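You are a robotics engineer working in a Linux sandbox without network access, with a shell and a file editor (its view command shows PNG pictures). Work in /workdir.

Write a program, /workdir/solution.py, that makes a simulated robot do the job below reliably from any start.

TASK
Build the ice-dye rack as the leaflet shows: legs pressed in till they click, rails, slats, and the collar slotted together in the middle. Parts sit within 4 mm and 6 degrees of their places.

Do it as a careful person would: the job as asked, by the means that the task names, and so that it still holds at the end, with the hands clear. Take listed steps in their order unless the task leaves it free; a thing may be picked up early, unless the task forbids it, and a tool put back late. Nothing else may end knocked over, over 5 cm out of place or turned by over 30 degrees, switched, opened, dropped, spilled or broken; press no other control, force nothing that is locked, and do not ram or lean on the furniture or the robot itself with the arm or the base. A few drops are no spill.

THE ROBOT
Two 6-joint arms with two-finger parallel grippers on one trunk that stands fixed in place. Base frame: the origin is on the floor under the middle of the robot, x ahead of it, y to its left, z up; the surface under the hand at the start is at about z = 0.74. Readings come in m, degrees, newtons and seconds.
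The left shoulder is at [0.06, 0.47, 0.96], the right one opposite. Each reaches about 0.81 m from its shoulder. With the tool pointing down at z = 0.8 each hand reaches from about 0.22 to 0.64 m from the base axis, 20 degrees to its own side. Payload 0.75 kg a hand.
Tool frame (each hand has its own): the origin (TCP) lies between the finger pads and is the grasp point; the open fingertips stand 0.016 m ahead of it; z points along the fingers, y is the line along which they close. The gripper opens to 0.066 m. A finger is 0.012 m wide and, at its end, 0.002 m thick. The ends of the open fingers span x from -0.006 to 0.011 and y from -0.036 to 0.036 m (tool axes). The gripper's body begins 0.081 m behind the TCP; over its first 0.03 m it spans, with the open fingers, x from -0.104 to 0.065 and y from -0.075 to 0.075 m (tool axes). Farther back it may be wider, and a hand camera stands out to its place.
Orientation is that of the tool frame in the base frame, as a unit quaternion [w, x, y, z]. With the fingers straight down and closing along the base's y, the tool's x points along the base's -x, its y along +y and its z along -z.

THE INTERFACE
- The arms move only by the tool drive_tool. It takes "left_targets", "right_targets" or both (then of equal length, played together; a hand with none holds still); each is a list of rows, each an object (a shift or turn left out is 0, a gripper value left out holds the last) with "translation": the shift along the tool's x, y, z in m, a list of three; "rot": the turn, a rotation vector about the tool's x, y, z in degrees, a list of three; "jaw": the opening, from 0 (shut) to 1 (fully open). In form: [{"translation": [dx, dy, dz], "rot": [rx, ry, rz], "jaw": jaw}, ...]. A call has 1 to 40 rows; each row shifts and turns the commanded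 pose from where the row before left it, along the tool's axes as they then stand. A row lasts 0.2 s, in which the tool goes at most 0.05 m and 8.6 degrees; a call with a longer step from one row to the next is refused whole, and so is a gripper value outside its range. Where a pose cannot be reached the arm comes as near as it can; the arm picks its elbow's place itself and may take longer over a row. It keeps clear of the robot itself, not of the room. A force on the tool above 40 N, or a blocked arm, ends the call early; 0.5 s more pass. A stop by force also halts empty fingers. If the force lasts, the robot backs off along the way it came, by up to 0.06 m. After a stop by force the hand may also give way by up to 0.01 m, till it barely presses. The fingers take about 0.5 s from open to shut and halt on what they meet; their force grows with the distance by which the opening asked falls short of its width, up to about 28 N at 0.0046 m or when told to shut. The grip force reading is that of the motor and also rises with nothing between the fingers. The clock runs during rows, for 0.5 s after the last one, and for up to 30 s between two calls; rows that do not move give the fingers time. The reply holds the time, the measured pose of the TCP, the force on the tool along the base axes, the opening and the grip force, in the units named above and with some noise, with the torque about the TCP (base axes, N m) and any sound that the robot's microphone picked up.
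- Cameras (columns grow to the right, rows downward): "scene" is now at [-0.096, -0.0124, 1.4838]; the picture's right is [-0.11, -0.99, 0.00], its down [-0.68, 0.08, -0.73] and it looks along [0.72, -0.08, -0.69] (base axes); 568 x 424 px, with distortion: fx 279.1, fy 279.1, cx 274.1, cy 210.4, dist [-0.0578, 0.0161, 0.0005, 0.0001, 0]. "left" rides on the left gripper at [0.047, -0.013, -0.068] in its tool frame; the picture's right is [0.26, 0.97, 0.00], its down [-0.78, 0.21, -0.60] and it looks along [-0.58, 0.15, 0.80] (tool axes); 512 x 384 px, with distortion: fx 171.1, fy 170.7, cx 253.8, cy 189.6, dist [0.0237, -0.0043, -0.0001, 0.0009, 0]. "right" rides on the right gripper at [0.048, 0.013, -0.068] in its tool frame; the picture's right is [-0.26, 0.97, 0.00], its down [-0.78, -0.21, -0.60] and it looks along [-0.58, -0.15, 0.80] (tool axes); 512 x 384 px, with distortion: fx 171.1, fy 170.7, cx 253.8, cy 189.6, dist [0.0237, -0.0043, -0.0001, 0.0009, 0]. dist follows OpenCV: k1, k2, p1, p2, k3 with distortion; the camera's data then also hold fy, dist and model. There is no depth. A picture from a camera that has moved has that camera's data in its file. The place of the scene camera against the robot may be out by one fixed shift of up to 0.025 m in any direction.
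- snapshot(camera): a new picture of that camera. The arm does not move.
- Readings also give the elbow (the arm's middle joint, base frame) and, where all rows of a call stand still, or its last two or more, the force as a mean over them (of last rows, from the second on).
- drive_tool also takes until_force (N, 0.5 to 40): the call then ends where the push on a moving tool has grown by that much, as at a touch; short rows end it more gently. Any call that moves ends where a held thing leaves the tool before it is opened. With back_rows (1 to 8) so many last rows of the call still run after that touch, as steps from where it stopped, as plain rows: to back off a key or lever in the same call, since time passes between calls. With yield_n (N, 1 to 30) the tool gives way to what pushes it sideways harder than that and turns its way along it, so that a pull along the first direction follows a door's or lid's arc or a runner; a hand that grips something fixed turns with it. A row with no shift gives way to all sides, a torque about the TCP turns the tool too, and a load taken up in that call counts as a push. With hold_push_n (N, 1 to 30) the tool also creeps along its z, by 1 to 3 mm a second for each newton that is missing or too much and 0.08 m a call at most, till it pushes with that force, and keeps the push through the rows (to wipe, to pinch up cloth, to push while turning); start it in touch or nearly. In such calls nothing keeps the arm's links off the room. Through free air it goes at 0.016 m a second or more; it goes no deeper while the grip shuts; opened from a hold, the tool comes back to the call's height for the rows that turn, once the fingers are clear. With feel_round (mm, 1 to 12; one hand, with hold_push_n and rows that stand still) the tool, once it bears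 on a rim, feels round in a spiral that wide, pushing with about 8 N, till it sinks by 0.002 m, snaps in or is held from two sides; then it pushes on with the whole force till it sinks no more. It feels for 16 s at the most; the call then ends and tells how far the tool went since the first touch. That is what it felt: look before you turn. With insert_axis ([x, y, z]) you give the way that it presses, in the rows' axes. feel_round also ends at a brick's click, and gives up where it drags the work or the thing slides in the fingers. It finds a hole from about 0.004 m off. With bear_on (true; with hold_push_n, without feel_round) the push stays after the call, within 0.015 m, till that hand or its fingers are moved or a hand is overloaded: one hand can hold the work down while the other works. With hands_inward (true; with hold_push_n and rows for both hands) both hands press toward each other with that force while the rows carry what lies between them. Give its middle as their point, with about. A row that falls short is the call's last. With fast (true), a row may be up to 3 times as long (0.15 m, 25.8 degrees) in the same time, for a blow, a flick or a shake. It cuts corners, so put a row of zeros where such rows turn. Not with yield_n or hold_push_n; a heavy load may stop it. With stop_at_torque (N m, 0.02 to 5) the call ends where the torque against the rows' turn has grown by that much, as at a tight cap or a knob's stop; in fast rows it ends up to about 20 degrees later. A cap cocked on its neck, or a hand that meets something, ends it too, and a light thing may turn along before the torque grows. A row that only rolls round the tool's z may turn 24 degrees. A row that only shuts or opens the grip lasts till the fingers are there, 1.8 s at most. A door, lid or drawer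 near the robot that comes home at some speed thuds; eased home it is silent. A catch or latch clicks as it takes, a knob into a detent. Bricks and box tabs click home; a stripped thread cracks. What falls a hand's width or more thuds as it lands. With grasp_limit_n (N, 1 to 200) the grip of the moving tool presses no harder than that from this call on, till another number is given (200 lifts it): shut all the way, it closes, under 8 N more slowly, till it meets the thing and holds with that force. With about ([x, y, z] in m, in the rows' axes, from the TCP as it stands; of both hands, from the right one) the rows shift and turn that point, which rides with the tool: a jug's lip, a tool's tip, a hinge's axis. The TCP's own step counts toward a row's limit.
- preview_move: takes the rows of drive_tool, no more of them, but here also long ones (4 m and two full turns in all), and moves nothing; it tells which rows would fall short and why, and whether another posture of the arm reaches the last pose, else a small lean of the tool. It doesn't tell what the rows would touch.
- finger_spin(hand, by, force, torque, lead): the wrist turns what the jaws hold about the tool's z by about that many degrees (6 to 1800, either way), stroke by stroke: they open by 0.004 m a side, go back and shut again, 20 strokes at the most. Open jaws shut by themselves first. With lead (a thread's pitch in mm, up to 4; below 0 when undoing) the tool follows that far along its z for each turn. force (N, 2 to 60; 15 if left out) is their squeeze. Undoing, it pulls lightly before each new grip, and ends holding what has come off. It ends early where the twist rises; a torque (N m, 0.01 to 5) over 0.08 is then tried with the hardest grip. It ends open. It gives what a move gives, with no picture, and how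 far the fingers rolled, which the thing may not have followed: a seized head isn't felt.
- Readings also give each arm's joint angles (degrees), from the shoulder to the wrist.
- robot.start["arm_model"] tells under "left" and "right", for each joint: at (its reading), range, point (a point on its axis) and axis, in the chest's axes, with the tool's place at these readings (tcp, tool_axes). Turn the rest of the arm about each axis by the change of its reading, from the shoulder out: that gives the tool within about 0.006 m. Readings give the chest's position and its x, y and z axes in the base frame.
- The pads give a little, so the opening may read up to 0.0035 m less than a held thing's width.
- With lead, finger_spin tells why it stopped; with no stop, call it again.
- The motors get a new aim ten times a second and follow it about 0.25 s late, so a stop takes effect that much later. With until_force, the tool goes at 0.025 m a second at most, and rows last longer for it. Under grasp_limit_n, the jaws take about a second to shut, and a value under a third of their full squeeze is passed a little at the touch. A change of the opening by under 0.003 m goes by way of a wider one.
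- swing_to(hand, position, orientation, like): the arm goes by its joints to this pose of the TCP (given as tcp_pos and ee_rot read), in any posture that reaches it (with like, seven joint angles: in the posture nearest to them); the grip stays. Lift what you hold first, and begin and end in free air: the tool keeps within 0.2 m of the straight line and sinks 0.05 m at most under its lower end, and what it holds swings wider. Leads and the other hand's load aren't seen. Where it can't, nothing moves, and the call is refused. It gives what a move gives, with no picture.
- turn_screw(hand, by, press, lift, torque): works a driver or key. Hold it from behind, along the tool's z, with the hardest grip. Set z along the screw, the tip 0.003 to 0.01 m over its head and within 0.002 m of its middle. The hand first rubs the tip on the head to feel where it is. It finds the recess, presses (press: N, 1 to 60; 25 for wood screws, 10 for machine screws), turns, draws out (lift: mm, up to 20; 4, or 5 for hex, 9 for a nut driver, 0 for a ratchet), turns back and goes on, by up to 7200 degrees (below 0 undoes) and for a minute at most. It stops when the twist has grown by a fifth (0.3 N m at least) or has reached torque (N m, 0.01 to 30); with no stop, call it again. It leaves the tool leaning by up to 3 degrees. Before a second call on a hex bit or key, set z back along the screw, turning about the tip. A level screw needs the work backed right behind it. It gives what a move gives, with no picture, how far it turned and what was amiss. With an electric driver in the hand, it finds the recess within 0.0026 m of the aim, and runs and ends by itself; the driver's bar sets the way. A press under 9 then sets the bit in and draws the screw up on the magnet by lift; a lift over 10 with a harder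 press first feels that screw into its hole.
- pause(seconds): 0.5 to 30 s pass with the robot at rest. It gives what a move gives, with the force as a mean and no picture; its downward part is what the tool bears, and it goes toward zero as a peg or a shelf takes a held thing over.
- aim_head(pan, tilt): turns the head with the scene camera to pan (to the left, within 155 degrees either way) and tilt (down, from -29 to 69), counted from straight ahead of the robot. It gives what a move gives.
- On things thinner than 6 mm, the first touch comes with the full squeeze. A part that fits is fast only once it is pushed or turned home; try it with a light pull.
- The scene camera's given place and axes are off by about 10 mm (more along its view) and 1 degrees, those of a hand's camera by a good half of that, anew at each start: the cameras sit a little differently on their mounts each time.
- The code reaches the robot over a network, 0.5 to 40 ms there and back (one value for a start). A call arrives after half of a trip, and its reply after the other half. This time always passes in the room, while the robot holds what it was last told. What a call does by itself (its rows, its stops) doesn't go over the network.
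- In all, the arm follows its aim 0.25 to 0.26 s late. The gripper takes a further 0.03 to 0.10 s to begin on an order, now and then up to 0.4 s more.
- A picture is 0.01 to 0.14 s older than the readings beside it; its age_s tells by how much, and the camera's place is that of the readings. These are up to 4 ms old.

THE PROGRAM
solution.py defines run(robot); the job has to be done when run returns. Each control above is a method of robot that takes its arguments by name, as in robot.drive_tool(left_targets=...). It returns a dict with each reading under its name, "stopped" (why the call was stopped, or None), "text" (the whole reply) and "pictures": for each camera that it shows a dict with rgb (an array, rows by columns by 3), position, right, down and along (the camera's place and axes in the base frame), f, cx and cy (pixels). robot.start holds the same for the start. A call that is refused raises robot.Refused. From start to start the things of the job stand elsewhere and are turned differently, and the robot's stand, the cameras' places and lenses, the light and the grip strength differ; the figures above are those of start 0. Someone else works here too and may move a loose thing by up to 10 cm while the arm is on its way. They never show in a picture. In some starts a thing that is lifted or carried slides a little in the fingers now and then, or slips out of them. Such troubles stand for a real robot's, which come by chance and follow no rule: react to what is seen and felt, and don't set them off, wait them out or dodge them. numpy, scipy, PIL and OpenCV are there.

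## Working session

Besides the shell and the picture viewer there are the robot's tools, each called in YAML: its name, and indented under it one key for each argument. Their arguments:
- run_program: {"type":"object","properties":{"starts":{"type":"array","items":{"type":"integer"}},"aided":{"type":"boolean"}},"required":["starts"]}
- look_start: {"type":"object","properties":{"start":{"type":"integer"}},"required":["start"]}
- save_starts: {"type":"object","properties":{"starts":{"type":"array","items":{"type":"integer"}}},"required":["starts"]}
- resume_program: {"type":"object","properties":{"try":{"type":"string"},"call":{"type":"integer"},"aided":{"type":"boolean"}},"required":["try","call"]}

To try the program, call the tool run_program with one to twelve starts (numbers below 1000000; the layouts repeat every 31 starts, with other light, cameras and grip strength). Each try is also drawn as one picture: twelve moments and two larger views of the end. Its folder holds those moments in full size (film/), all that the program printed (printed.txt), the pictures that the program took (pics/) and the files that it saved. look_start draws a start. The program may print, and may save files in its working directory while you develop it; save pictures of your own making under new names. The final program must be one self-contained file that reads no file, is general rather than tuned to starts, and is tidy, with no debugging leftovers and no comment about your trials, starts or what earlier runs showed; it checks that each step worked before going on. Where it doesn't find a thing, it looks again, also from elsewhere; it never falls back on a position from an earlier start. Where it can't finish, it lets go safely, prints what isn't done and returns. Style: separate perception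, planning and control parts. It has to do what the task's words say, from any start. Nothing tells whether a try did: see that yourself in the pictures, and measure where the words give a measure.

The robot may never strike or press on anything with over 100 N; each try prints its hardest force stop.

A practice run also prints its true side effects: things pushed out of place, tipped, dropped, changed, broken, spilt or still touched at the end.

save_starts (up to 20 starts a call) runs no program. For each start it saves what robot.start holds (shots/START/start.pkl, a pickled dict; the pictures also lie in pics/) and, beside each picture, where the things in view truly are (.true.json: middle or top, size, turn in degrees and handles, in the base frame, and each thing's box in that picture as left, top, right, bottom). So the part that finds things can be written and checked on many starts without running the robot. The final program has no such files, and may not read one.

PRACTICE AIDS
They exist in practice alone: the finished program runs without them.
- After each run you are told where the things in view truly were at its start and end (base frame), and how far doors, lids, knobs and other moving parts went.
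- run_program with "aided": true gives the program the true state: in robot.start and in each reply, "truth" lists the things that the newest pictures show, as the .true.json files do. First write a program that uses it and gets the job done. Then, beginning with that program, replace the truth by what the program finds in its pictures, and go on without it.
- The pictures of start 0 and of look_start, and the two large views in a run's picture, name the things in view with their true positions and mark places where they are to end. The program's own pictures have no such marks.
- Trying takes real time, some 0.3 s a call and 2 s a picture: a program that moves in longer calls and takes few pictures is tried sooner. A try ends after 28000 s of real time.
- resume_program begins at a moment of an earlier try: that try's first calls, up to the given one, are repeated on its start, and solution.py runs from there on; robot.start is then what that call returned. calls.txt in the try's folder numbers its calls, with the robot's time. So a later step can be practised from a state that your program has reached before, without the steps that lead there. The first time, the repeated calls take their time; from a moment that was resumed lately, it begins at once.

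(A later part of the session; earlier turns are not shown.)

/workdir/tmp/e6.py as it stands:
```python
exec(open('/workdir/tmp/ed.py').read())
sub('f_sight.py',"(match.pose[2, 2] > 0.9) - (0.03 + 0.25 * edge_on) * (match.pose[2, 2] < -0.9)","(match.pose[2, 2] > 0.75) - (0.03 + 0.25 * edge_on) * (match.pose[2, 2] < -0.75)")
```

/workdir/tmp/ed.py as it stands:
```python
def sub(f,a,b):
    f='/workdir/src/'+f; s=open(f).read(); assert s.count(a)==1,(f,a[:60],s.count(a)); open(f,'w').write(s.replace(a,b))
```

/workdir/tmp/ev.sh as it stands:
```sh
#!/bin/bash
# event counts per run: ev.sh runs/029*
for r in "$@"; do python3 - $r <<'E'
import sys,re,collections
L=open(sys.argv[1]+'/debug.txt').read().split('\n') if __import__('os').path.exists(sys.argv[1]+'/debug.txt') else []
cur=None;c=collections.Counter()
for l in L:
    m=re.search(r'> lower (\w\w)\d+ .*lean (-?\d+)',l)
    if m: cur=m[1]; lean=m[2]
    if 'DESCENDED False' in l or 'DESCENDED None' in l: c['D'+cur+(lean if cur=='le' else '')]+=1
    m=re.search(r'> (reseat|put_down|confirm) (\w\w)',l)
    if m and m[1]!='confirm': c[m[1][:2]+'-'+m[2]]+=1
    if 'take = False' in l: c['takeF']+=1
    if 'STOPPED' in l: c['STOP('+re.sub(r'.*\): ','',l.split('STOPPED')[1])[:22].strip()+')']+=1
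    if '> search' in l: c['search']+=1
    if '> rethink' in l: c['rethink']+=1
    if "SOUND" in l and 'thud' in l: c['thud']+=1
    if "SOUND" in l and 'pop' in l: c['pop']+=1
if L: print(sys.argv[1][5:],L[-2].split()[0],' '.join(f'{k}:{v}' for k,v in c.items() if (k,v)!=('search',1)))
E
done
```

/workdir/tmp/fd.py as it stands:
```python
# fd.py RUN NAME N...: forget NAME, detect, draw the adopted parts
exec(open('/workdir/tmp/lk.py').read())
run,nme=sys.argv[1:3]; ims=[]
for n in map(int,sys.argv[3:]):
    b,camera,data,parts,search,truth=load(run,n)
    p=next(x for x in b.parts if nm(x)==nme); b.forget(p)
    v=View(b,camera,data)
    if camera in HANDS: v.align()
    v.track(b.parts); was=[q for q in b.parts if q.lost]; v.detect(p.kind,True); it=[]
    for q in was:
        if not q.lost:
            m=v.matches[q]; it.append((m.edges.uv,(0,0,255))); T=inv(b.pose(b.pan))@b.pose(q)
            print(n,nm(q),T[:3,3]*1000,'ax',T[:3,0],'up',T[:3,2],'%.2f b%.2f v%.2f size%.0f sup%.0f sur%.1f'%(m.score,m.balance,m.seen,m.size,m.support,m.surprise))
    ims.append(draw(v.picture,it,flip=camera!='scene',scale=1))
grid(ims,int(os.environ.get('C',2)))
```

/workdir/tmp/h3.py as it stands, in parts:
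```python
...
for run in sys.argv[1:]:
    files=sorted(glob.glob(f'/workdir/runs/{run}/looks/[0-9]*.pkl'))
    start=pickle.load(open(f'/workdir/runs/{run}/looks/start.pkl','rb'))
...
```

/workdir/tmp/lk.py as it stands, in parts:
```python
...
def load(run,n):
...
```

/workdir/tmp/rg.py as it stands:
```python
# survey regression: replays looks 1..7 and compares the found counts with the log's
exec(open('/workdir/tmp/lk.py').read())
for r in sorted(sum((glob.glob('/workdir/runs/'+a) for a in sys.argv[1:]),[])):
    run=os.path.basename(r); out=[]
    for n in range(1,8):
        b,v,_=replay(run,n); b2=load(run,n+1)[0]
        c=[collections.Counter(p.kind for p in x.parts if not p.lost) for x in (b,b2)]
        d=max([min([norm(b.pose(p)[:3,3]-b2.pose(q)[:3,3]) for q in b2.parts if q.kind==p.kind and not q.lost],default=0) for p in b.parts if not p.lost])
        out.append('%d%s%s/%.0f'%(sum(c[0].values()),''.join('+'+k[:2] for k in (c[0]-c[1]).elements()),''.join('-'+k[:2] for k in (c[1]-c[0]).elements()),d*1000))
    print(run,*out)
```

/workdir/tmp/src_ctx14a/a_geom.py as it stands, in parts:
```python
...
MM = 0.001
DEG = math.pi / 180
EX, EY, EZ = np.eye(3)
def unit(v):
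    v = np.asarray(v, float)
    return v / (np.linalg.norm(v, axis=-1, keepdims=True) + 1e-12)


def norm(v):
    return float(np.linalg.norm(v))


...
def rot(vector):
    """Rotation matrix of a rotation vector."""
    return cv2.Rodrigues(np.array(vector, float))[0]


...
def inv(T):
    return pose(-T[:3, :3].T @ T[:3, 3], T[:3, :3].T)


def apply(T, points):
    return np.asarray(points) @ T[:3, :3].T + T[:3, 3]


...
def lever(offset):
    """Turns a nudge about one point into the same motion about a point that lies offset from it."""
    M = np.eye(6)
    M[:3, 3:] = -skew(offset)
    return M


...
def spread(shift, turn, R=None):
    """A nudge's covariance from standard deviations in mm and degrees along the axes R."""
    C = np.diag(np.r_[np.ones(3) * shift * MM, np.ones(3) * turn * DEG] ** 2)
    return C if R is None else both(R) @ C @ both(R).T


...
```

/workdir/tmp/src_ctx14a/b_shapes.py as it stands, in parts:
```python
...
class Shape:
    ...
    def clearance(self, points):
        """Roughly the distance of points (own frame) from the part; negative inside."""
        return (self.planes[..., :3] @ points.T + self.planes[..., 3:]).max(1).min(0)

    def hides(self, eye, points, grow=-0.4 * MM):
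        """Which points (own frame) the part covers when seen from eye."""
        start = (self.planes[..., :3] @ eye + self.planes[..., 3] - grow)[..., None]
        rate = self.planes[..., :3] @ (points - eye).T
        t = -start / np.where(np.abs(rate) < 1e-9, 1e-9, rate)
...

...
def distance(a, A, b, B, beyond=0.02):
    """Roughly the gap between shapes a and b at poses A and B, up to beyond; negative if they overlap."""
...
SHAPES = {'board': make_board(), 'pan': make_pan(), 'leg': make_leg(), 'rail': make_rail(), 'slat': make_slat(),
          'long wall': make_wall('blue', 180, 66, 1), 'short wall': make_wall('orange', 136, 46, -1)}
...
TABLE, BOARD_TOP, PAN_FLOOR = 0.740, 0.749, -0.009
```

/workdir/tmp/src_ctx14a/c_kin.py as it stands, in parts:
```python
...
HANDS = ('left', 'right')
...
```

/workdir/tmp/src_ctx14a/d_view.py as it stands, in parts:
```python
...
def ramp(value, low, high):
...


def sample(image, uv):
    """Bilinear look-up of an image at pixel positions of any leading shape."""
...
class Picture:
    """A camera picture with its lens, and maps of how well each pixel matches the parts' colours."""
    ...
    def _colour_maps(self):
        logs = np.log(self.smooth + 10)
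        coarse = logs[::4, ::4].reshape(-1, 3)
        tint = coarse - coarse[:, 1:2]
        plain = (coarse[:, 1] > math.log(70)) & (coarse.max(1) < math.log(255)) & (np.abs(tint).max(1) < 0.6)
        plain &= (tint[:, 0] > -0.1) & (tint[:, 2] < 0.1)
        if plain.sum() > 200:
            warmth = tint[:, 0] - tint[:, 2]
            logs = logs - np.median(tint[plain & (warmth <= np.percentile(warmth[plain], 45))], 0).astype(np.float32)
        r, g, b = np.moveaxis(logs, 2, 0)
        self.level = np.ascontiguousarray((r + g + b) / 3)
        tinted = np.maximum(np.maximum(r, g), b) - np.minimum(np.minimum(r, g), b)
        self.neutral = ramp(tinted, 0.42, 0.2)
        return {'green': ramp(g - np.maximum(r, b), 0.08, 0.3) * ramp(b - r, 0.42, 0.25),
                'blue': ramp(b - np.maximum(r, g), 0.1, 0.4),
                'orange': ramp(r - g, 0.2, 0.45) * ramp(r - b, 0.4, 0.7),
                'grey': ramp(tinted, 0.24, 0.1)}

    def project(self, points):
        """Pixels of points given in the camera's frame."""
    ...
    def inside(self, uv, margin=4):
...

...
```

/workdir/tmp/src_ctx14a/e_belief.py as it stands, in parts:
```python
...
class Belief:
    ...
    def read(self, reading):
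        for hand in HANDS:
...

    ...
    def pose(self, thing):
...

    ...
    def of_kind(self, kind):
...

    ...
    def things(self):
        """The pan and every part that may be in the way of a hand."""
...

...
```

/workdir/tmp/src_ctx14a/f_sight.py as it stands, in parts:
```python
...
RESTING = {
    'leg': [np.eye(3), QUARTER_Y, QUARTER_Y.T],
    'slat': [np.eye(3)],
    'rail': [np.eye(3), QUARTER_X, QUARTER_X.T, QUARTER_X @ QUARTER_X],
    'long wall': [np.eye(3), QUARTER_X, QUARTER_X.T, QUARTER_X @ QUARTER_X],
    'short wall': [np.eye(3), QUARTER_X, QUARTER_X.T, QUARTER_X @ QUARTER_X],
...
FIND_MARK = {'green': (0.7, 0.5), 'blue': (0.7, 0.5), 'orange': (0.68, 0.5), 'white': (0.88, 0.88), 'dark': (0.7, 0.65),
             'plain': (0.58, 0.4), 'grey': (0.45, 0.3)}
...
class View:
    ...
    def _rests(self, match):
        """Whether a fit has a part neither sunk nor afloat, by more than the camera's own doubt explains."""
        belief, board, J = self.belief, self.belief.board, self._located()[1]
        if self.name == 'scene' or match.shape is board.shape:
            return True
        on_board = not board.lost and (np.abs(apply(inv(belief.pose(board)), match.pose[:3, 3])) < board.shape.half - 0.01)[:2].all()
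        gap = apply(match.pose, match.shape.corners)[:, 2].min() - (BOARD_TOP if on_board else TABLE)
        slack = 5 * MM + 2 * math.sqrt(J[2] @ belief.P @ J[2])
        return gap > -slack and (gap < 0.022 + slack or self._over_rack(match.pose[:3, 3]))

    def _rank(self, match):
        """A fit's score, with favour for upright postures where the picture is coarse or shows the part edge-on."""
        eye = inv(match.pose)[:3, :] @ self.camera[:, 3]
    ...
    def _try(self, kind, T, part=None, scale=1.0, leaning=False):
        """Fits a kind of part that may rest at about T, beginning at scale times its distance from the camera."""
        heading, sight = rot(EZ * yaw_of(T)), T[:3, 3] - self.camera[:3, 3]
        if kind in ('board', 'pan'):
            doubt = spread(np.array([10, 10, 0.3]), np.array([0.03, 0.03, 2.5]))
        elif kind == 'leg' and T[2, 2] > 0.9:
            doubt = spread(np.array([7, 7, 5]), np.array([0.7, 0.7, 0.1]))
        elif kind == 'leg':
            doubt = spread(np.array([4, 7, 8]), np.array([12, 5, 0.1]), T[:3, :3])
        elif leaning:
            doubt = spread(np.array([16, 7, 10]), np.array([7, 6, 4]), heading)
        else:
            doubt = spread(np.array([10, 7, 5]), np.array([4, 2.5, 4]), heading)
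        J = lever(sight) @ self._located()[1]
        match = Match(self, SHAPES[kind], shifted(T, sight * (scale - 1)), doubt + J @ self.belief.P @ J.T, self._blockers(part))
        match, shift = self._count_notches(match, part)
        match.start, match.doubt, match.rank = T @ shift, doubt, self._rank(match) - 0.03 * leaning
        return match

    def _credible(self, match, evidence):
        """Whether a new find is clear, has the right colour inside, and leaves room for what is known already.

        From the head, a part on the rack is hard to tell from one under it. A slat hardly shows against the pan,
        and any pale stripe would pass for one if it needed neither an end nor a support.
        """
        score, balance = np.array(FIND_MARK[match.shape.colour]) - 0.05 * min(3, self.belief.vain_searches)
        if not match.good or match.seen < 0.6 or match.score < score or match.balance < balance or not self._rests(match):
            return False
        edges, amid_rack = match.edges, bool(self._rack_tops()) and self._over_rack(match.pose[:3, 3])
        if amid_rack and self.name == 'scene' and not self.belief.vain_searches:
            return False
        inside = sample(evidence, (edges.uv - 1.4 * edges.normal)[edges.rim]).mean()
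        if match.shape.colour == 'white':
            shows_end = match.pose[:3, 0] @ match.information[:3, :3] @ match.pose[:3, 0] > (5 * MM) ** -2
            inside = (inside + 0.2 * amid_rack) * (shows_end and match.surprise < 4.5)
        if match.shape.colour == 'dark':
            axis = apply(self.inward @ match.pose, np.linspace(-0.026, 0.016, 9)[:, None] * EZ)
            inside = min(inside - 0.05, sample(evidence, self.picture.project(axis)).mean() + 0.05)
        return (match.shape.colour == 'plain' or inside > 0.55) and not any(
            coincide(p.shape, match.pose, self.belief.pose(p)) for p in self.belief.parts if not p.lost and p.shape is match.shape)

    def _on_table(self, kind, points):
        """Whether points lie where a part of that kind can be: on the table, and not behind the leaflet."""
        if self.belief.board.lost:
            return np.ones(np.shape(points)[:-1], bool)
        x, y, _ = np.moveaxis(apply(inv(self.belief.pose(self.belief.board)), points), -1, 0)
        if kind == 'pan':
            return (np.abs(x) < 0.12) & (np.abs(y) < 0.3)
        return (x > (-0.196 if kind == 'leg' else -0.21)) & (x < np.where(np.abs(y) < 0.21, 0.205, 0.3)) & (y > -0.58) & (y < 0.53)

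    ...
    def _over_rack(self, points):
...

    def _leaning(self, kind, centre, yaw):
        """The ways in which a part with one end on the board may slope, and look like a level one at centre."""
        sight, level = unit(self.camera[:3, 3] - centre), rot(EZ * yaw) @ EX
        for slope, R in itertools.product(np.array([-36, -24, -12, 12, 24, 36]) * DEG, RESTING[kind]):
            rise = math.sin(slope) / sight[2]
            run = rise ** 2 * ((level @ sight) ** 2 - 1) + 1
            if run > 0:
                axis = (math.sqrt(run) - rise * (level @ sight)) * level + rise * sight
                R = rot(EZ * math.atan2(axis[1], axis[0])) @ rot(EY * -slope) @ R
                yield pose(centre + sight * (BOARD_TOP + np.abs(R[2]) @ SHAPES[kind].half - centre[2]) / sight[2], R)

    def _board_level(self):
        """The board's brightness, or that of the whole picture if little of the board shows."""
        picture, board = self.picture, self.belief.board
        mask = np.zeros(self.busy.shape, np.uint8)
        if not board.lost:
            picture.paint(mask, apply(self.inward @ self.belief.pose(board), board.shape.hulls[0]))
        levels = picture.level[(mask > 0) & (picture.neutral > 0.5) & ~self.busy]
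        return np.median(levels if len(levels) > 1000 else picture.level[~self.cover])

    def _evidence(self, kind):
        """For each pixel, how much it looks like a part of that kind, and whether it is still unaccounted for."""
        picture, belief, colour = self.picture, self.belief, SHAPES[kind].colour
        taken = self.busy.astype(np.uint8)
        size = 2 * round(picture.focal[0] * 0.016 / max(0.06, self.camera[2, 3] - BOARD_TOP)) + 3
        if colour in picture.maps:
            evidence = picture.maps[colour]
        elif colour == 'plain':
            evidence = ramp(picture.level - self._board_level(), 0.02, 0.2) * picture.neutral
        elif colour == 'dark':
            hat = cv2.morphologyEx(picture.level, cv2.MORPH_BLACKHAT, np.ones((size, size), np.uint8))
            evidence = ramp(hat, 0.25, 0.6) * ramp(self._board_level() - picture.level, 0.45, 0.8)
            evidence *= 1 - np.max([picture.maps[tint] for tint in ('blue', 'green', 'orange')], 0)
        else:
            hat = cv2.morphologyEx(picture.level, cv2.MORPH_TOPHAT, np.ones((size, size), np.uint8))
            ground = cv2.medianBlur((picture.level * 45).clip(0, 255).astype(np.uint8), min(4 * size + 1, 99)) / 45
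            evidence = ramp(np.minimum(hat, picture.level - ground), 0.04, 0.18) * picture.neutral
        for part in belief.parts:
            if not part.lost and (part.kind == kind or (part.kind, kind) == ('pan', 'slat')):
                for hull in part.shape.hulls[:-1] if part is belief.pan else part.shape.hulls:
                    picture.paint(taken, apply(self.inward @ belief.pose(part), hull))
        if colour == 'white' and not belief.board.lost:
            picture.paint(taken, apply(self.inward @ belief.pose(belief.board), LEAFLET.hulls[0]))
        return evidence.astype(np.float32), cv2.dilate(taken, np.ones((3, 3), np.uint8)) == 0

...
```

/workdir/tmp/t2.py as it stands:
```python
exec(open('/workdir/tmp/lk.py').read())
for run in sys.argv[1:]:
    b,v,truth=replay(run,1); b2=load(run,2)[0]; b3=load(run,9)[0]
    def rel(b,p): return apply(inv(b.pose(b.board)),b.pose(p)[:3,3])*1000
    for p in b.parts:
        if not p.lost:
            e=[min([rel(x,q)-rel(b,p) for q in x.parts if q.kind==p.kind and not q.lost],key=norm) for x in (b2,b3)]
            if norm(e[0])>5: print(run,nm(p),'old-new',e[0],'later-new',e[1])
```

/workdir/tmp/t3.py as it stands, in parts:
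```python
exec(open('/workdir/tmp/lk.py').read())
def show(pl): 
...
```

```bash
cd /workdir; cat > tmp/t4.py <<'EOF'
exec(open('/workdir/tmp/lk.py').read())
for r in sorted(glob.glob('/workdir/runs/03[57]_*')):
    run=os.path.basename(r); S=[];W=[];G=[]
    N=len(glob.glob(r+'/looks/[0-9]*.pkl'))
    for n in range(2,min(N,100),4):
        b,camera,data,parts,search,truth=load(run,n)
        pic=Picture(data); cam=b.camera(camera,pic.given)[0]; I=inv(cam)
        logs=np.log(pic.smooth+10); warm=np.ascontiguousarray(logs[...,0]-logs[...,2]); lev=np.ascontiguousarray(logs.mean(2))
        def at(P):
            p=apply(I,P); uv=pic.project(p); ok=pic.inside(uv)&(p[:,2]>0.05)&(np.linalg.norm(p,axis=1)<0.45); uv=uv[ok]
            if len(uv)<10: return None
            k=sample(lev,uv)>4.6
            return None if k.sum()<10 else (np.median(sample(pic.neutral.astype(np.float32),uv)[k]),np.median(sample(warm,uv)[k]))
        B=b.pose(b.board); ys=np.linspace(-.4,.4,160)
        g=at(apply(B,np.c_[np.repeat(np.linspace(-.15,.15,10),16),np.tile(np.linspace(-.4,.4,16),10),np.zeros(160)]))
        s=at(apply(B,np.c_[ys*0-0.191,ys,ys*0+TABLE-B[2,3]]))
        if s and g: S.append((s[0],s[1]-g[1]))
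        for q in b.of_kind('slat'):
            if not q.lost and q.parent not in HANDS and g:
                w=at(apply(b.pose(q),np.linspace(-.08,.08,30)[:,None]*EX+EZ*0.006))
                if w: W.append((w[0],w[1]-g[1]))
    S,W=np.array(S),np.array(W)
    print(run,'strip neutral',np.percentile(S[:,0],[10,50,90]),'warm',np.percentile(S[:,1],[10,50,90]),'| slat neutral',np.percentile(W[:,0],[2,50]),'warm',np.percentile(W[:,1],[50,98]))
EOF
timeout 500 python3 tmp/t4.py
```

```text
035_start713 strip neutral [0.88 1.   1.  ] warm [0.1  0.18 0.2 ] | slat neutral [1. 1.] warm [-0.08  0.03]
035_start715 strip neutral [0.89 1.   1.  ] warm [0.11 0.17 0.2 ] | slat neutral [1. 1.] warm [-0.04  0.02]
035_start718 strip neutral [0.89 1.   1.  ] warm [0.13 0.17 0.2 ] | slat neutral [1. 1.] warm [-0.12  0.03]
035_start724 strip neutral [0.91 1.   1.  ] warm [-0.03  0.14  0.21] | slat neutral [1. 1.] warm [-0.04  0.04]
035_start725 strip neutral [0.87 1.   1.  ] warm [0.14 0.18 0.21] | slat neutral [1. 1.] warm [-0.06  0.04]
035_start728 strip neutral [0.92 0.99 1.  ] warm [0.15 0.18 0.2 ] | slat neutral [1. 1.] warm [-0.09 -0.01]
035_start730 strip neutral [0.74 1.   1.  ] warm [-0.05  0.14  0.2 ] | slat neutral [0.67 1.  ] warm [-0.18  0.02]
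035_start734 strip neutral [0.91 1.   1.  ] warm [0.03 0.16 0.2 ] | slat neutral [1. 1.] warm [-0.06 -0.03]
035_start736 strip neutral [0.78 0.93 1.  ] warm [0.15 0.19 0.21] | slat neutral [0.84 1.  ] warm [-0.05  0.14]
035_start737 strip neutral [0.95 1.   1.  ] warm [0.08 0.17 0.19] | slat neutral [1. 1.] warm [-0.07  0.02]
037_start753 strip neutral [0.94 1.   1.  ] warm [0.17 0.19 0.2 ] | slat neutral [1. 1.] warm [-0.07 -0.01]
037_start756 strip neutral [0.87 0.99 1.  ] warm [0.04 0.17 0.2 ] | slat neutral [1. 1.] warm [-0.04 -0.  ]
037_start764 strip neutral [0.83 0.96 1.  ] warm [0.15 0.19 0.2 ] | slat neutral [1. 1.] warm [-0.07 -0.01]
037_start771 strip neutral [0.86 1.   1.  ] warm [0.11 0.18 0.19] | slat neutral [1. 1.] warm [-0.06 -0.01]
037_start775 strip neutral [0.96 1.   1.  ] warm [0.1  0.17 0.2 ] | slat neutral [1. 1.] warm [-0.13  0.01]
037_start779 strip neutral [0.85 1.   1.  ] warm [0.14 0.18 0.22] | slat neutral [1. 1.] warm [-0.1   0.01]
037_start783 strip neutral [0.77 0.98 1.  ] warm [0.03 0.17 0.22] | slat neutral [0.86 1.  ] warm [-0.09  0.03]
037_start790 strip neutral [0.95 1.   1.  ] warm [0.09 0.16 0.18] | slat neutral [0.97 1.  ] warm [-0.13 -0.02]
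```

```bash
cd /workdir; grep -n "def distance" -A16 src/b_shapes.py; cat > tmp/e1.py <<'EOF'
exec(open('/workdir/tmp/ed.py').read())
sub('d_view.py','''        self.level = np.ascontiguousarray((r + g + b) / 3)
''','''        self.level, self.warmth = np.ascontiguousarray((r + g + b) / 3), r - b
''')
sub('f_sight.py','''    def _board_level(self):
        """The board's brightness, or that of the whole picture if little of the board shows."""''','''    def _beyond_board(self, values):
        """A map of values, less the usual one of the board, or of the whole picture if little of the board shows."""''')
sub('f_sight.py','''        levels = picture.level[(mask > 0) & (picture.neutral > 0.5) & ~self.busy]
        return np.median(levels if len(levels) > 1000 else picture.level[~self.cover])''','''        shown = values[(mask > 0) & (picture.neutral > 0.5) & ~self.busy]
        return values - np.median(shown if len(shown) > 1000 else values[~self.cover])''')
sub('f_sight.py','''ramp(picture.level - self._board_level(), 0.02, 0.2)''','''ramp(self._beyond_board(picture.level), 0.02, 0.2)''')
sub('f_sight.py','''ramp(self._board_level() - picture.level, 0.45, 0.8)''','''ramp(self._beyond_board(picture.level), -0.45, -0.8)''')
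sub('f_sight.py','''0.04, 0.18) * picture.neutral
''','''0.04, 0.18) * picture.neutral
            evidence *= ramp(self._beyond_board(picture.warmth), 0.15, 0.07)
''')
sub('f_sight.py','''        gap = apply(match.pose, match.shape.corners)[:, 2].min() - (BOARD_TOP if on_board else TABLE)
        slack = 5 * MM + 2 * math.sqrt(J[2] @ belief.P @ J[2])
        return gap > -slack and (gap < 0.022 + slack or self._over_rack(match.pose[:3, 3]))
''','''        gap = apply(match.pose, match.shape.corners)[:, 2].min() - (BOARD_TOP if on_board else TABLE)
        slack = 5 * MM + 2 * math.sqrt(J[2] @ belief.P @ J[2])
        raised = gap > 0.015 + slack or (match.shape is not SHAPES['leg'] and abs(match.pose[2, 0]) > 0.25)
        props = (distance(match.shape, match.pose, p.shape, belief.pose(p)) for p in belief.things() if not p.lost)
        return gap > -slack and not (raised and abs(min(props, default=1.0)) > slack)
''')
sub('f_sight.py','''        score, balance = np.array(FIND_MARK[match.shape.colour]) - 0.05 * min(3, self.belief.vain_searches)
''','''        score, balance = np.array(FIND_MARK[match.shape.colour]) - 0.05 * min(3, self.belief.vain_searches)
        if match.good and match.shape.colour == 'white' and self._covers_rail(match, evidence):
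            score, balance = 0.7, 0.5
''')
sub('f_sight.py','''    def _on_table(self, kind, points):''','''    def _covers_rail(self, match, evidence):
        """Whether the picture shows a part where it would lie across a seated rail."""
        axis = apply(match.pose, np.linspace(-1, 1, 60)[:, None] * EX * match.shape.half)
        beyond = axis + unit(axis - self.camera[:3, 3]) * 0.05
        for rail in self.belief.of_kind('rail'):
            if rail.seat:
                back = inv(self.belief.pose(rail))
                near, far = (rail.shape.hides(apply(back, self.camera[:3, 3]), apply(back, points)) for points in (axis, beyond))
                uv = self.picture.project(apply(self.inward, axis[far & ~near]))
                if len(uv) > 2 and sample(evidence, uv).mean() > 0.5:
                    return True
        return False

    def _on_table(self, kind, points):''')
EOF
python3 tmp/e1.py; C=3 timeout 300 python3 tmp/fd.py 037_start771 sl14 74 75 77 78 79 80;  timeout 300 python3 tmp/fd.py 037_start779 sl10 69 70 71 72;  timeout 300 python3 tmp/fd.py 036_start756 sl12 65 67 68 69 70;  timeout 300 python3 tmp/fd.py 036_start753 sl13 64 66 67 68 97
```

```text
125:def distance(a, A, b, B, beyond=0.02):
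126-    """Roughly the gap between shapes a and b at poses A and B, up to beyond; negative if they overlap."""
127-    gap = beyond
128-    if norm(A[:3, 3] - B[:3, 3]) < a.radius + b.radius + beyond:
129-        for one, other, T in ((a, b, inv(B) @ A), (b, a, inv(A) @ B)):
130-            points = apply(T, one.wire)
131-            points = points[((points > other.low - beyond) & (points < other.high + beyond)).all(1)]
132-            if len(points):
133-                gap = min(gap, float(other.clearance(points).min()))
134-    return gap
135-
136-
137-def coincide(shape, A, B):
138-    """Whether two parts of one shape would have to pass through each other."""
139-    core = np.linspace(-0.8, 0.8, 17)[:, None] * shape.half * (shape.half == shape.half.max())
140-    return shape.clearance(apply(inv(A) @ B, core)).min() < 0.3 * shape.half.min()
141-
77 sl14 [-12.45  75.8   81.99] ax [-0.28  0.96 -0.07] up [-0.08  0.05  1.  ] 0.72 b0.58 v1.00 size81 sup21 sur3.0
69 sl10 [ 67.8  -50.45  69.91] ax [ 0.12  0.99 -0.03] up [ 0.69 -0.07  0.72] 0.71 b0.56 v1.00 size167 sup37 sur1.2
70 sl10 [ 81.07 -65.9   69.64] ax [ 0.33 -0.94  0.08] up [-0.74 -0.21  0.64] 0.76 b0.61 v1.00 size160 sup36 sur4.5
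72 sl10 [ 67.5  -51.1   71.72] ax [ 0.35 -0.93  0.1 ] up [0.05 0.12 0.99] 0.83 b0.66 v0.94 size139 sup48 sur3.9
65 sl12 [ 38.47 -26.94  51.73] ax [ 0.    0.81 -0.59] up [-0.07  0.59  0.81] 0.86 b0.80 v0.84 size212 sup85 sur2.1
67 sl12 [ 35.31 -32.89  48.13] ax [-0.01  0.8  -0.61] up [-0.03  0.61  0.8 ] 0.88 b0.80 v1.00 size228 sup93 sur0.8
68 sl15 [ 38.43 -33.55  46.2 ] ax [-0.03 -0.77  0.64] up [0.01 0.64 0.77] 0.96 b0.98 v0.91 size160 sup80 sur0.9
69 sl12 [ 33.49 -67.64  69.15] ax [ 0.2   0.98 -0.07] up [-0.08  0.09  0.99] 0.80 b0.53 v0.96 size144 sup35 sur3.8
70 sl12 [ 36.78 -30.98  47.87] ax [-0.01 -0.79  0.62] up [0.01 0.62 0.79] 0.98 b0.94 v0.85 size198 sup98 sur1.0
66 sl13 [-42.87   7.61  76.87] ax [ 0.21 -0.98  0.  ] up [-0.03 -0.    1.  ] 0.92 b0.93 v1.00 size234 sup98 sur1.8
67 sl13 [-39.4    6.01  81.51] ax [ 0.22 -0.98 -0.04] up [-0.58 -0.16  0.8 ] 0.97 b0.98 v0.83 size203 sup83 sur2.9
```

```bash
cd /workdir; cat > tmp/e1.py <<'EOF'
exec(open('/workdir/tmp/ed.py').read())
sub('f_sight.py','''        """The ways in which a part with one end on the board may slope, and look like a level one at centre."""
        sight, level = unit(self.camera[:3, 3] - centre), rot(EZ * yaw) @ EX
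        for slope, R in itertools.product(np.array([-36, -24, -12, 12, 24, 36]) * DEG, RESTING[kind]):
''','''        """The ways in which a part with one end on the board may slope, and look like a level one at centre.

        Of a slat that dips into the pan, little more than the upper half may show.
        """
        level, unseen = rot(EZ * yaw) @ EX, (0, 0.03, 0.06) if kind == 'slat' and self._over_rack(centre) else (0,)
        for slope, R, hidden in itertools.product(np.array([-36, -24, -12, 12, 24, 36]) * DEG, RESTING[kind], unseen):
            middle = centre - level * hidden * np.sign(slope)
            sight = unit(self.camera[:3, 3] - middle)
''')
sub('f_sight.py','''                yield pose(centre + sight * (BOARD_TOP + np.abs(R[2]) @ SHAPES[kind].half - centre[2]) / sight[2], R)''',
'''                yield pose(middle + sight * (BOARD_TOP + np.abs(R[2]) @ SHAPES[kind].half - middle[2]) / sight[2], R)''')
EOF
python3 tmp/e1.py; time (C=3 timeout 300 python3 tmp/fd.py 037_start771 sl14 74 75 77 78 79 80);  timeout 300 python3 tmp/fd.py 037_start779 sl10 69 70 71 72;  timeout 300 python3 tmp/fd.py 036_start756 sl12 65 67 68 69 70
```

```text
77 sl14 [ 5.35 42.78 58.94] ax [-0.35  0.84  0.41] up [-0.05 -0.45  0.89] 0.89 b0.85 v0.70 size121 sup64 sur3.6
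69 sl10 [ 69.78 -43.82  73.29] ax [ 0.11  0.99 -0.04] up [ 0.69 -0.05  0.72] 0.73 b0.74 v1.00 size186 sup44 sur1.7
70 sl10 [ 66.67 -27.24  49.94] ax [ 0.04 -0.76  0.65] up [0.06 0.65 0.76] 0.97 b0.99 v0.84 size188 sup86 sur3.1
72 sl10 [ 67.5  -51.1   71.72] ax [ 0.35 -0.93  0.1 ] up [0.05 0.12 0.99] 0.83 b0.66 v0.94 size139 sup48 sur3.9
65 sl12 [ 35.83 -32.3   49.3 ] ax [-0.    0.81 -0.59] up [-0.03  0.59  0.81] 0.86 b0.79 v0.94 size221 sup88 sur1.0
67 sl12 [ 35.5  -32.54  48.36] ax [-0.01  0.8  -0.61] up [-0.03  0.6   0.8 ] 0.89 b0.85 v1.00 size229 sup94 sur1.1
68 sl15 [ 38.43 -33.52  46.18] ax [-0.03 -0.77  0.64] up [0.01 0.64 0.77] 0.96 b0.97 v0.96 size162 sup80 sur1.2
69 sl12 [ 33.49 -67.64  69.15] ax [ 0.2   0.98 -0.07] up [-0.08  0.09  0.99] 0.80 b0.53 v0.96 size144 sup35 sur3.8
70 sl12 [ 36.85 -31.29  47.87] ax [-0.01 -0.79  0.61] up [0.01 0.61 0.79] 0.98 b1.00 v0.85 size198 sup97 sur1.0
real	0m42.485s
user	0m41.960s
sys	0m0.388s
```

```bash
cd /workdir; cat > tmp/e1.py <<'EOF'
exec(open('/workdir/tmp/ed.py').read())
sub('f_sight.py','''        gap = apply(match.pose, match.shape.corners)[:, 2].min() - (BOARD_TOP if on_board else TABLE)
        slack = 5 * MM + 2 * math.sqrt(J[2] @ belief.P @ J[2])
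        raised = gap > 0.015 + slack or (match.shape is not SHAPES['leg'] and abs(match.pose[2, 0]) > 0.25)
        props = (distance(match.shape, match.pose, p.shape, belief.pose(p)) for p in belief.things() if not p.lost)
        return gap > -slack and not (raised and abs(min(props, default=1.0)) > slack)
''','''        points, slack = apply(match.pose, match.shape.wire), 5 * MM + 2 * math.sqrt(J[2] @ belief.P @ J[2])
        heights = points[:, 2] - (BOARD_TOP if on_board else TABLE)
        gaps = [heights - 0.015] + [p.shape.clearance(apply(inv(belief.pose(p)), points)) for p in belief.things() if not p.lost]
        borne = match.shape.wire[np.min(gaps, 0) < slack, 0]
        return heights.min() > -slack and (borne < 0).any() and (borne > 0).any()
''')
sub('f_sight.py','''        """Whether a fit has a part neither sunk nor afloat, by more than the camera's own doubt explains."""''',
'''        """Whether a fit has a part borne at both halves and not sunk, as far as the camera's own doubt lets one tell."""''')
EOF
python3 tmp/e1.py; time (C=3 timeout 300 python3 tmp/fd.py 037_start771 sl14 74 75 77 78 79 80);  timeout 300 python3 tmp/fd.py 037_start779 sl10 69 70 71 72;  timeout 300 python3 tmp/fd.py 036_start756 sl12 65 67 68 69 70; timeout 300 python3 tmp/fd.py 036_start753 sl13 64 66 67 68 97; timeout 300 python3 tmp/fd.py 036_start764 sl10 95 96 98 99
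```

```text
70 sl10 [ 69.57 -31.59  47.54] ax [ 0.03 -0.76  0.65] up [0.04 0.65 0.76] 0.98 b1.00 v0.82 size159 sup86 sur1.8
72 sl10 [ 62.86 -23.32  70.55] ax [ 0.37 -0.93  0.04] up [-0.71 -0.25  0.66] 0.76 b0.61 v0.90 size156 sup39 sur4.5
65 sl12 [ 32.75 -38.91  46.86] ax [ 0.    0.81 -0.59] up [0.02 0.59 0.81] 0.87 b0.86 v0.94 size221 sup86 sur1.1
67 sl12 [ 35.5  -32.54  48.36] ax [-0.01  0.8  -0.61] up [-0.03  0.6   0.8 ] 0.89 b0.85 v1.00 size229 sup94 sur1.1
68 sl15 [ 38.43 -33.52  46.18] ax [-0.03 -0.77  0.64] up [0.01 0.64 0.77] 0.96 b0.97 v0.96 size162 sup80 sur1.2
69 sl12 [ 33.49 -67.64  69.15] ax [ 0.2   0.98 -0.07] up [-0.08  0.09  0.99] 0.80 b0.53 v0.96 size144 sup35 sur3.8
70 sl12 [ 36.96 -31.32  47.54] ax [-0.02 -0.79  0.62] up [0.   0.62 0.79] 0.98 b0.92 v0.85 size198 sup97 sur1.0
66 sl13 [-42.87   7.61  76.87] ax [ 0.21 -0.98  0.  ] up [-0.03 -0.    1.  ] 0.92 b0.93 v1.00 size234 sup98 sur1.8
67 sl13 [-39.37   5.97  81.45] ax [ 0.22 -0.97 -0.04] up [-0.58 -0.16  0.8 ] 0.97 b0.99 v0.83 size203 sup83 sur2.9
95 sl10 [65.94  0.52 84.28] ax [-0.18  0.98  0.  ] up [-0.18 -0.04  0.98] 0.93 b0.95 v0.64 size115 sup56 sur3.4
98 sl10 [114.    41.06  40.16] ax [-0.3   0.95  0.1 ] up [-0.36 -0.21  0.91] 0.93 b0.96 v0.78 size97 sup44 sur4.5
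real	0m47.819s
user	0m47.101s
sys	0m0.380s
```

```bash
cd /workdir; cat > tmp/e1.py <<'EOF'
exec(open('/workdir/tmp/ed.py').read())
sub('f_sight.py','''            doubt = spread(np.array([16, 7, 10]), np.array([7, 6, 4]), heading)
''','''            from_foot = lever(T[:3, 0] * SHAPES[kind].half[0] * np.sign(T[2, 0]))
            doubt = from_foot @ spread(np.array([16, 8, 5]), np.array([7, 6, 4]), heading) @ from_foot.T
''')
EOF
python3 tmp/e1.py; time (C=3 timeout 300 python3 tmp/fd.py 037_start771 sl14 74 75 77 78 79 80);  timeout 300 python3 tmp/fd.py 037_start779 sl10 69 70 71 72;  timeout 300 python3 tmp/fd.py 036_start756 sl12 65 67 68 69 70; timeout 300 python3 tmp/fd.py 036_start764 sl10 95 96 98 99; grep -n "def lever" -A6 src/a_geom.py
```

```text
77 sl14 [ 3.44 47.48 47.42] ax [-0.36  0.73  0.58] up [ 0.21 -0.54  0.81] 0.84 b0.86 v0.72 size127 sup56 sur3.3
78 sl14 [17.89 24.68 38.31] ax [-0.25  0.87  0.43] up [-0.22 -0.48  0.85] 0.71 b0.56 v0.74 size105 sup35 sur4.5
69 sl10 [ 68.8  -32.16  49.67] ax [-0.09  0.8  -0.6 ] up [-0.03  0.6   0.8 ] 0.88 b0.89 v0.87 size144 sup73 sur2.6
70 sl10 [ 69.87 -32.53  47.97] ax [ 0.05 -0.78  0.63] up [0.03 0.63 0.78] 0.97 b0.99 v0.82 size159 sup86 sur2.4
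72 sl10 [ 62.86 -23.32  70.55] ax [ 0.37 -0.93  0.04] up [-0.71 -0.25  0.66] 0.76 b0.61 v0.90 size156 sup39 sur4.5
65 sl12 [ 32.77 -38.77  46.79] ax [ 0.    0.81 -0.59] up [0.02 0.59 0.81] 0.87 b0.86 v0.97 size226 sup86 sur0.8
67 sl12 [ 35.29 -32.88  48.11] ax [-0.01  0.8  -0.61] up [-0.02  0.61  0.8 ] 0.88 b0.80 v1.00 size229 sup93 sur1.2
68 sl15 [ 38.61 -34.25  46.5 ] ax [-0.02 -0.79  0.62] up [-0.01  0.62  0.79] 0.95 b0.97 v0.96 size162 sup79 sur1.0
69 sl12 [ 33.49 -67.64  69.15] ax [ 0.2   0.98 -0.07] up [-0.08  0.09  0.99] 0.80 b0.53 v0.96 size144 sup35 sur3.8
70 sl12 [ 36.61 -30.66  48.22] ax [-0.01 -0.79  0.61] up [0.   0.61 0.79] 0.98 b0.98 v0.85 size198 sup96 sur1.2
95 sl10 [65.94  0.52 84.28] ax [-0.18  0.98  0.  ] up [-0.18 -0.04  0.98] 0.93 b0.95 v0.64 size115 sup56 sur3.4
98 sl10 [129.03  51.92  26.28] ax [-0.43  0.87  0.23] up [-0.31 -0.39  0.87] 0.92 b0.95 v0.78 size97 sup42 sur4.1
110:def lever(offset):
111-    """Turns a nudge about one point into the same motion about a point that lies offset from it."""
112-    M = np.eye(6)
113-    M[:3, 3:] = -skew(offset)
114-    return M
115-
116-
real	0m44.231s
user	0m43.498s
sys	0m0.425s
```

```bash
cd /workdir; (timeout 550 python3 tmp/rg.py '035*' > tmp/o1.txt &) ; timeout 550 python3 tmp/rg.py '037*'; sleep 20; cat tmp/o1.txt; tmp/ev.sh runs/037*
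```

```text
037_start753 17/0 17/0 17/0 17/0 17/0 17/0 17/0
037_start756 17/1 17/0 17/0 17/0 17/0 17/0 17/0
037_start764 17/0 17/0 16/0 16/0 17/0 17/0 17/0
037_start771 17/1 17/0 17/0 17/0 17/0 17/0 17/0
037_start775 17/29 17/0 17/0 17/0 17/0 17/0 17/0
037_start779 17+sl/46 17/0 17/0 17/0 17/0 17/0 17/0
037_start783 16/0 16/0 16/0 16/0 16/0 16/0 16/0
037_start790 17/0 17/0 17/0 17/0 17/0 17/0 17/0
037_start753 874.0 search:4 takeF:1 re-sl:2 re-lo:1
037_start756 791.7 search:4 re-sl:1
037_start764 1710.4 search:10 Dle0:1 thud:2 re-sl:5 STOP(the held thing left th):1 Dsl:2 pu-sl:1 takeF:7 re-lo:4 re-sh:2
037_start771 1060.5 search:7 takeF:3 Dsl:4 pu-sl:2 rethink:4
037_start775 1009.4 search:5 re-sl:1 Dsl:2 pu-sl:1
037_start779 1704.4 search:27 re-sl:7 takeF:16 rethink:4 STOP(the force on the tool):1
037_start783 1024.0 search:11 STOP(the held thing left th):3 takeF:3 re-sl:1 re-lo:1 Dsh:1
037_start790 972.8 search:6 takeF:3 re-lo:1
```

```bash
cd /workdir; cat tmp/o1.txt; pgrep -fa rg.py; timeout 200 python3 tmp/t2.py 037_start775 037_start779
```

```text
035_start713 17/36 17/0 17/0 17/0 17/0 17/0 17/0
035_start715 17/1 17/0 17/0 17/0 17/0 17/0 17/0
035_start718 17+sl/46 17/0 17/0 17/0 17/0 17/0 17/0
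035_start724 17/33 17/0 17/0 17/0 17/0 17/0 17/0
035_start725 17/0 17/0 17/0 17/0 17/0 17/1 17/0
035_start728 17+sl/34 17/0 17/0 17/0 17/0 17/0 17/0
035_start730 17/33 17/0 16/0 16/0 16/0 16/0 16/0
035_start734 17/1 17/0 17/0 17/0 17/0 17/0 17/0
035_start736 17+sl+sl/46 17/0 17/0 17/0 17/0 17/0 17/0
035_start737 17/0 17/2 17/0 17/0 17/0 17/0 17/0
037_start775 le20 old-new [-16.27  -3.72  23.57] later-new [-17.68  -4.67  24.94]
037_start779 sl14 old-new [  0.46 -45.78   0.15] later-new [-0.98 -2.66  3.88]
```

```bash
cd /workdir; grep -h "TEST DROP\|STOPPED\|thud" runs/037_start764/debug.txt runs/037_start783/debug.txt | cut -c1-140; python3 tmp/fe.py 037_start753 037_start756 037_start764 037_start775 037_start783 037_start790
```

```text
 269.2   42     TEST DROP ra2 [429.1  60.7 880.3]
 270.4   42      SOUND 'thud'
 488.7   54     STOPPED stopped in row 8 (left hand): the held thing left the tool; the commanded pose is now the measured one
 534.0   57     TEST DROP sl11 [514.1 -40.4 883. ]
 845.2  100     TEST DROP lo4 [ 437.6 -175.1  900. ]
 846.2  100      SOUND 'thud'
1099.3  135     DESCENDED True h -0.4 beside 0.7 ['thud']
 260.4   38   STOPPED stopped in row 1 (right hand): the held thing left the tool; the commanded pose is now the measured one
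 330.6   42     STOPPED stopped in row 3 (right hand): the held thing left the tool; the commanded pose is now the measured one
 431.0   48   STOPPED stopped in row 3 (left hand): the held thing left the tool; the commanded pose is now the measured one
 507.1   52     TEST DROP sl11 [415.4  -0.7 879.3]
 806.4   69     TEST DROP lo4 [ 315.5 -101.5  901.4]
037_start753 ra2 1.4(0.9) ra3 0.7(0.8) lo4 2.2(0.8) lo5 2.5(1.6) sh7 1.7(1.4) sh8 2.3(1.8) sl10 1.2(0.5) sl11 1.2(1.0) sl12 1.5(1.2) sl13 3.1(2.8) sl14 1.4(0.7)
037_start756 ra2 1.2(0.5) ra3 1.2(0.3) lo4 1.0(1.1) lo5 1.3(1.0) sh7 1.2(2.1) sh8 1.2(1.2) sl10 1.2(0.6) sl11 1.2(1.0) sl12 1.2(0.6) sl13 1.6(1.5) sl14 1.6(0.9)
037_start764 ra2 1.5(0.5) ra3 1.3(0.4) lo4 0.9(0.7) lo5 0.8(0.4) sh7 1.2(1.0) sh8 1.2(1.3) sl10 1.2(0.9) sl11 1.4(2.0) sl12 1.2(0.6) sl13 1.2(0.5) sl14 1.2(1.2)
037_start775 ra2 1.4(0.8) ra3 1.2(0.9) lo4 1.1(1.2) lo5 0.9(0.6) sh8 1.4(1.4) sh9 0.9(0.6) sl10 1.6(1.1) sl11 1.2(0.7) sl12 0.9(0.8) sl13 1.1(1.1) sl14 0.8(0.3)
037_start783 ra2 1.0(1.1) ra3 0.8(0.9) lo4 1.1(1.3) lo5 1.4(1.0) sh7 1.8(1.6) sh8 1.4(2.2) sl10 1.5(0.8) sl11 2.3(1.8) sl12 0.7(0.7) sl13 0.7(1.2) sl14 2.0(2.6)
037_start790 ra2 1.2(1.0) ra3 1.2(0.6) lo4 1.2(0.2) lo5 0.7(0.2) sh7 0.7(0.6) sh8 1.6(1.5) sl10 1.2(1.0) sl11 0.7(0.4) sl12 1.2(0.7) sl13 2.1(1.1) sl14 1.2(0.9)
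rail 12 true mean [ 0.1 -0.1 -0.7] sd [0.7 0.7 0. ] belief-true mean [-0.1 -0.1  0.5] sd [0.5 0.5 0.1] max [0.8 0.9 0.7]
long wall 12 true mean [-0.2  0.2 -0.7] sd [1.  0.5 0. ] belief-true mean [ 0.1 -0.3  0.6] sd [0.5 0.5 0.2] max [1.  1.1 1.1]
short wall 12 true mean [-0.2  0.1 -0.7] sd [1.  0.8 0. ] belief-true mean [ 0.1 -0.2  0.4] sd [0.4 0.4 0.2] max [0.8 1.  0.8]
slat 30 true mean [ 0.1 -0.1 -0.7] sd [0.7 1.  0. ] belief-true mean [-0.1 -0.1  0.4] sd [0.4 0.5 0.1] max [0.7 1.1 0.6]
```

```bash
cd /workdir; grep -n "STOPPED" -B14 runs/037_start783/debug.txt | grep -E "> take|grip|> lower|STOPPED|hand_over|< take" | sed 's/^[0-9]*[-:]//' | tr -s ' ' | cut -c1-130; cp -r src tmp/src_ctx14b; ./mk.sh src/z_debug.py; timeout 400 python3 tmp/mock.py 0.07 5 13 2>&1 | tail -4
```

```text
 248.0 37 > take ra3 r[site [-1.7 0. 10. ] lean -15 open 40 c0.2]
 258.1 38 < grip right 0 = 17
 258.1 38 < take = True
 260.4 38 STOPPED stopped in row 1 (right hand): the held thing left the tool; the commanded pose is now the measured one
 317.2 42 > take ra3 r[site [5.6 0. 9. ] lean 15 open 40 c0.0]
 327.9 42 < grip right 0 = 17
 327.9 42 < take = True
 329.4 42 > lower ra3 r[site [5. 0. 8.1] lean 15 open 40 c0.1] seat(rail 0 68) [-0. 0. 0. -0. 0. 0.]
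 330.6 42 STOPPED stopped in row 3 (right hand): the held thing left the tool; the commanded pose is now the measured one
 414.8 48 > take sl13 l[site [-31.6 0. 14.4] lean -45 open 34 c0.4]
 428.3 48 < grip left 0 = 10.8
 428.3 48 < take = True
 431.0 48 STOPPED stopped in row 3 (left hand): the held thing left the tool; the commanded pose is now the measured one
5 The rack is built.
   sim 779 s, cpu 15 s
13 The rack is built.
   sim 833 s, cpu 15 s
```

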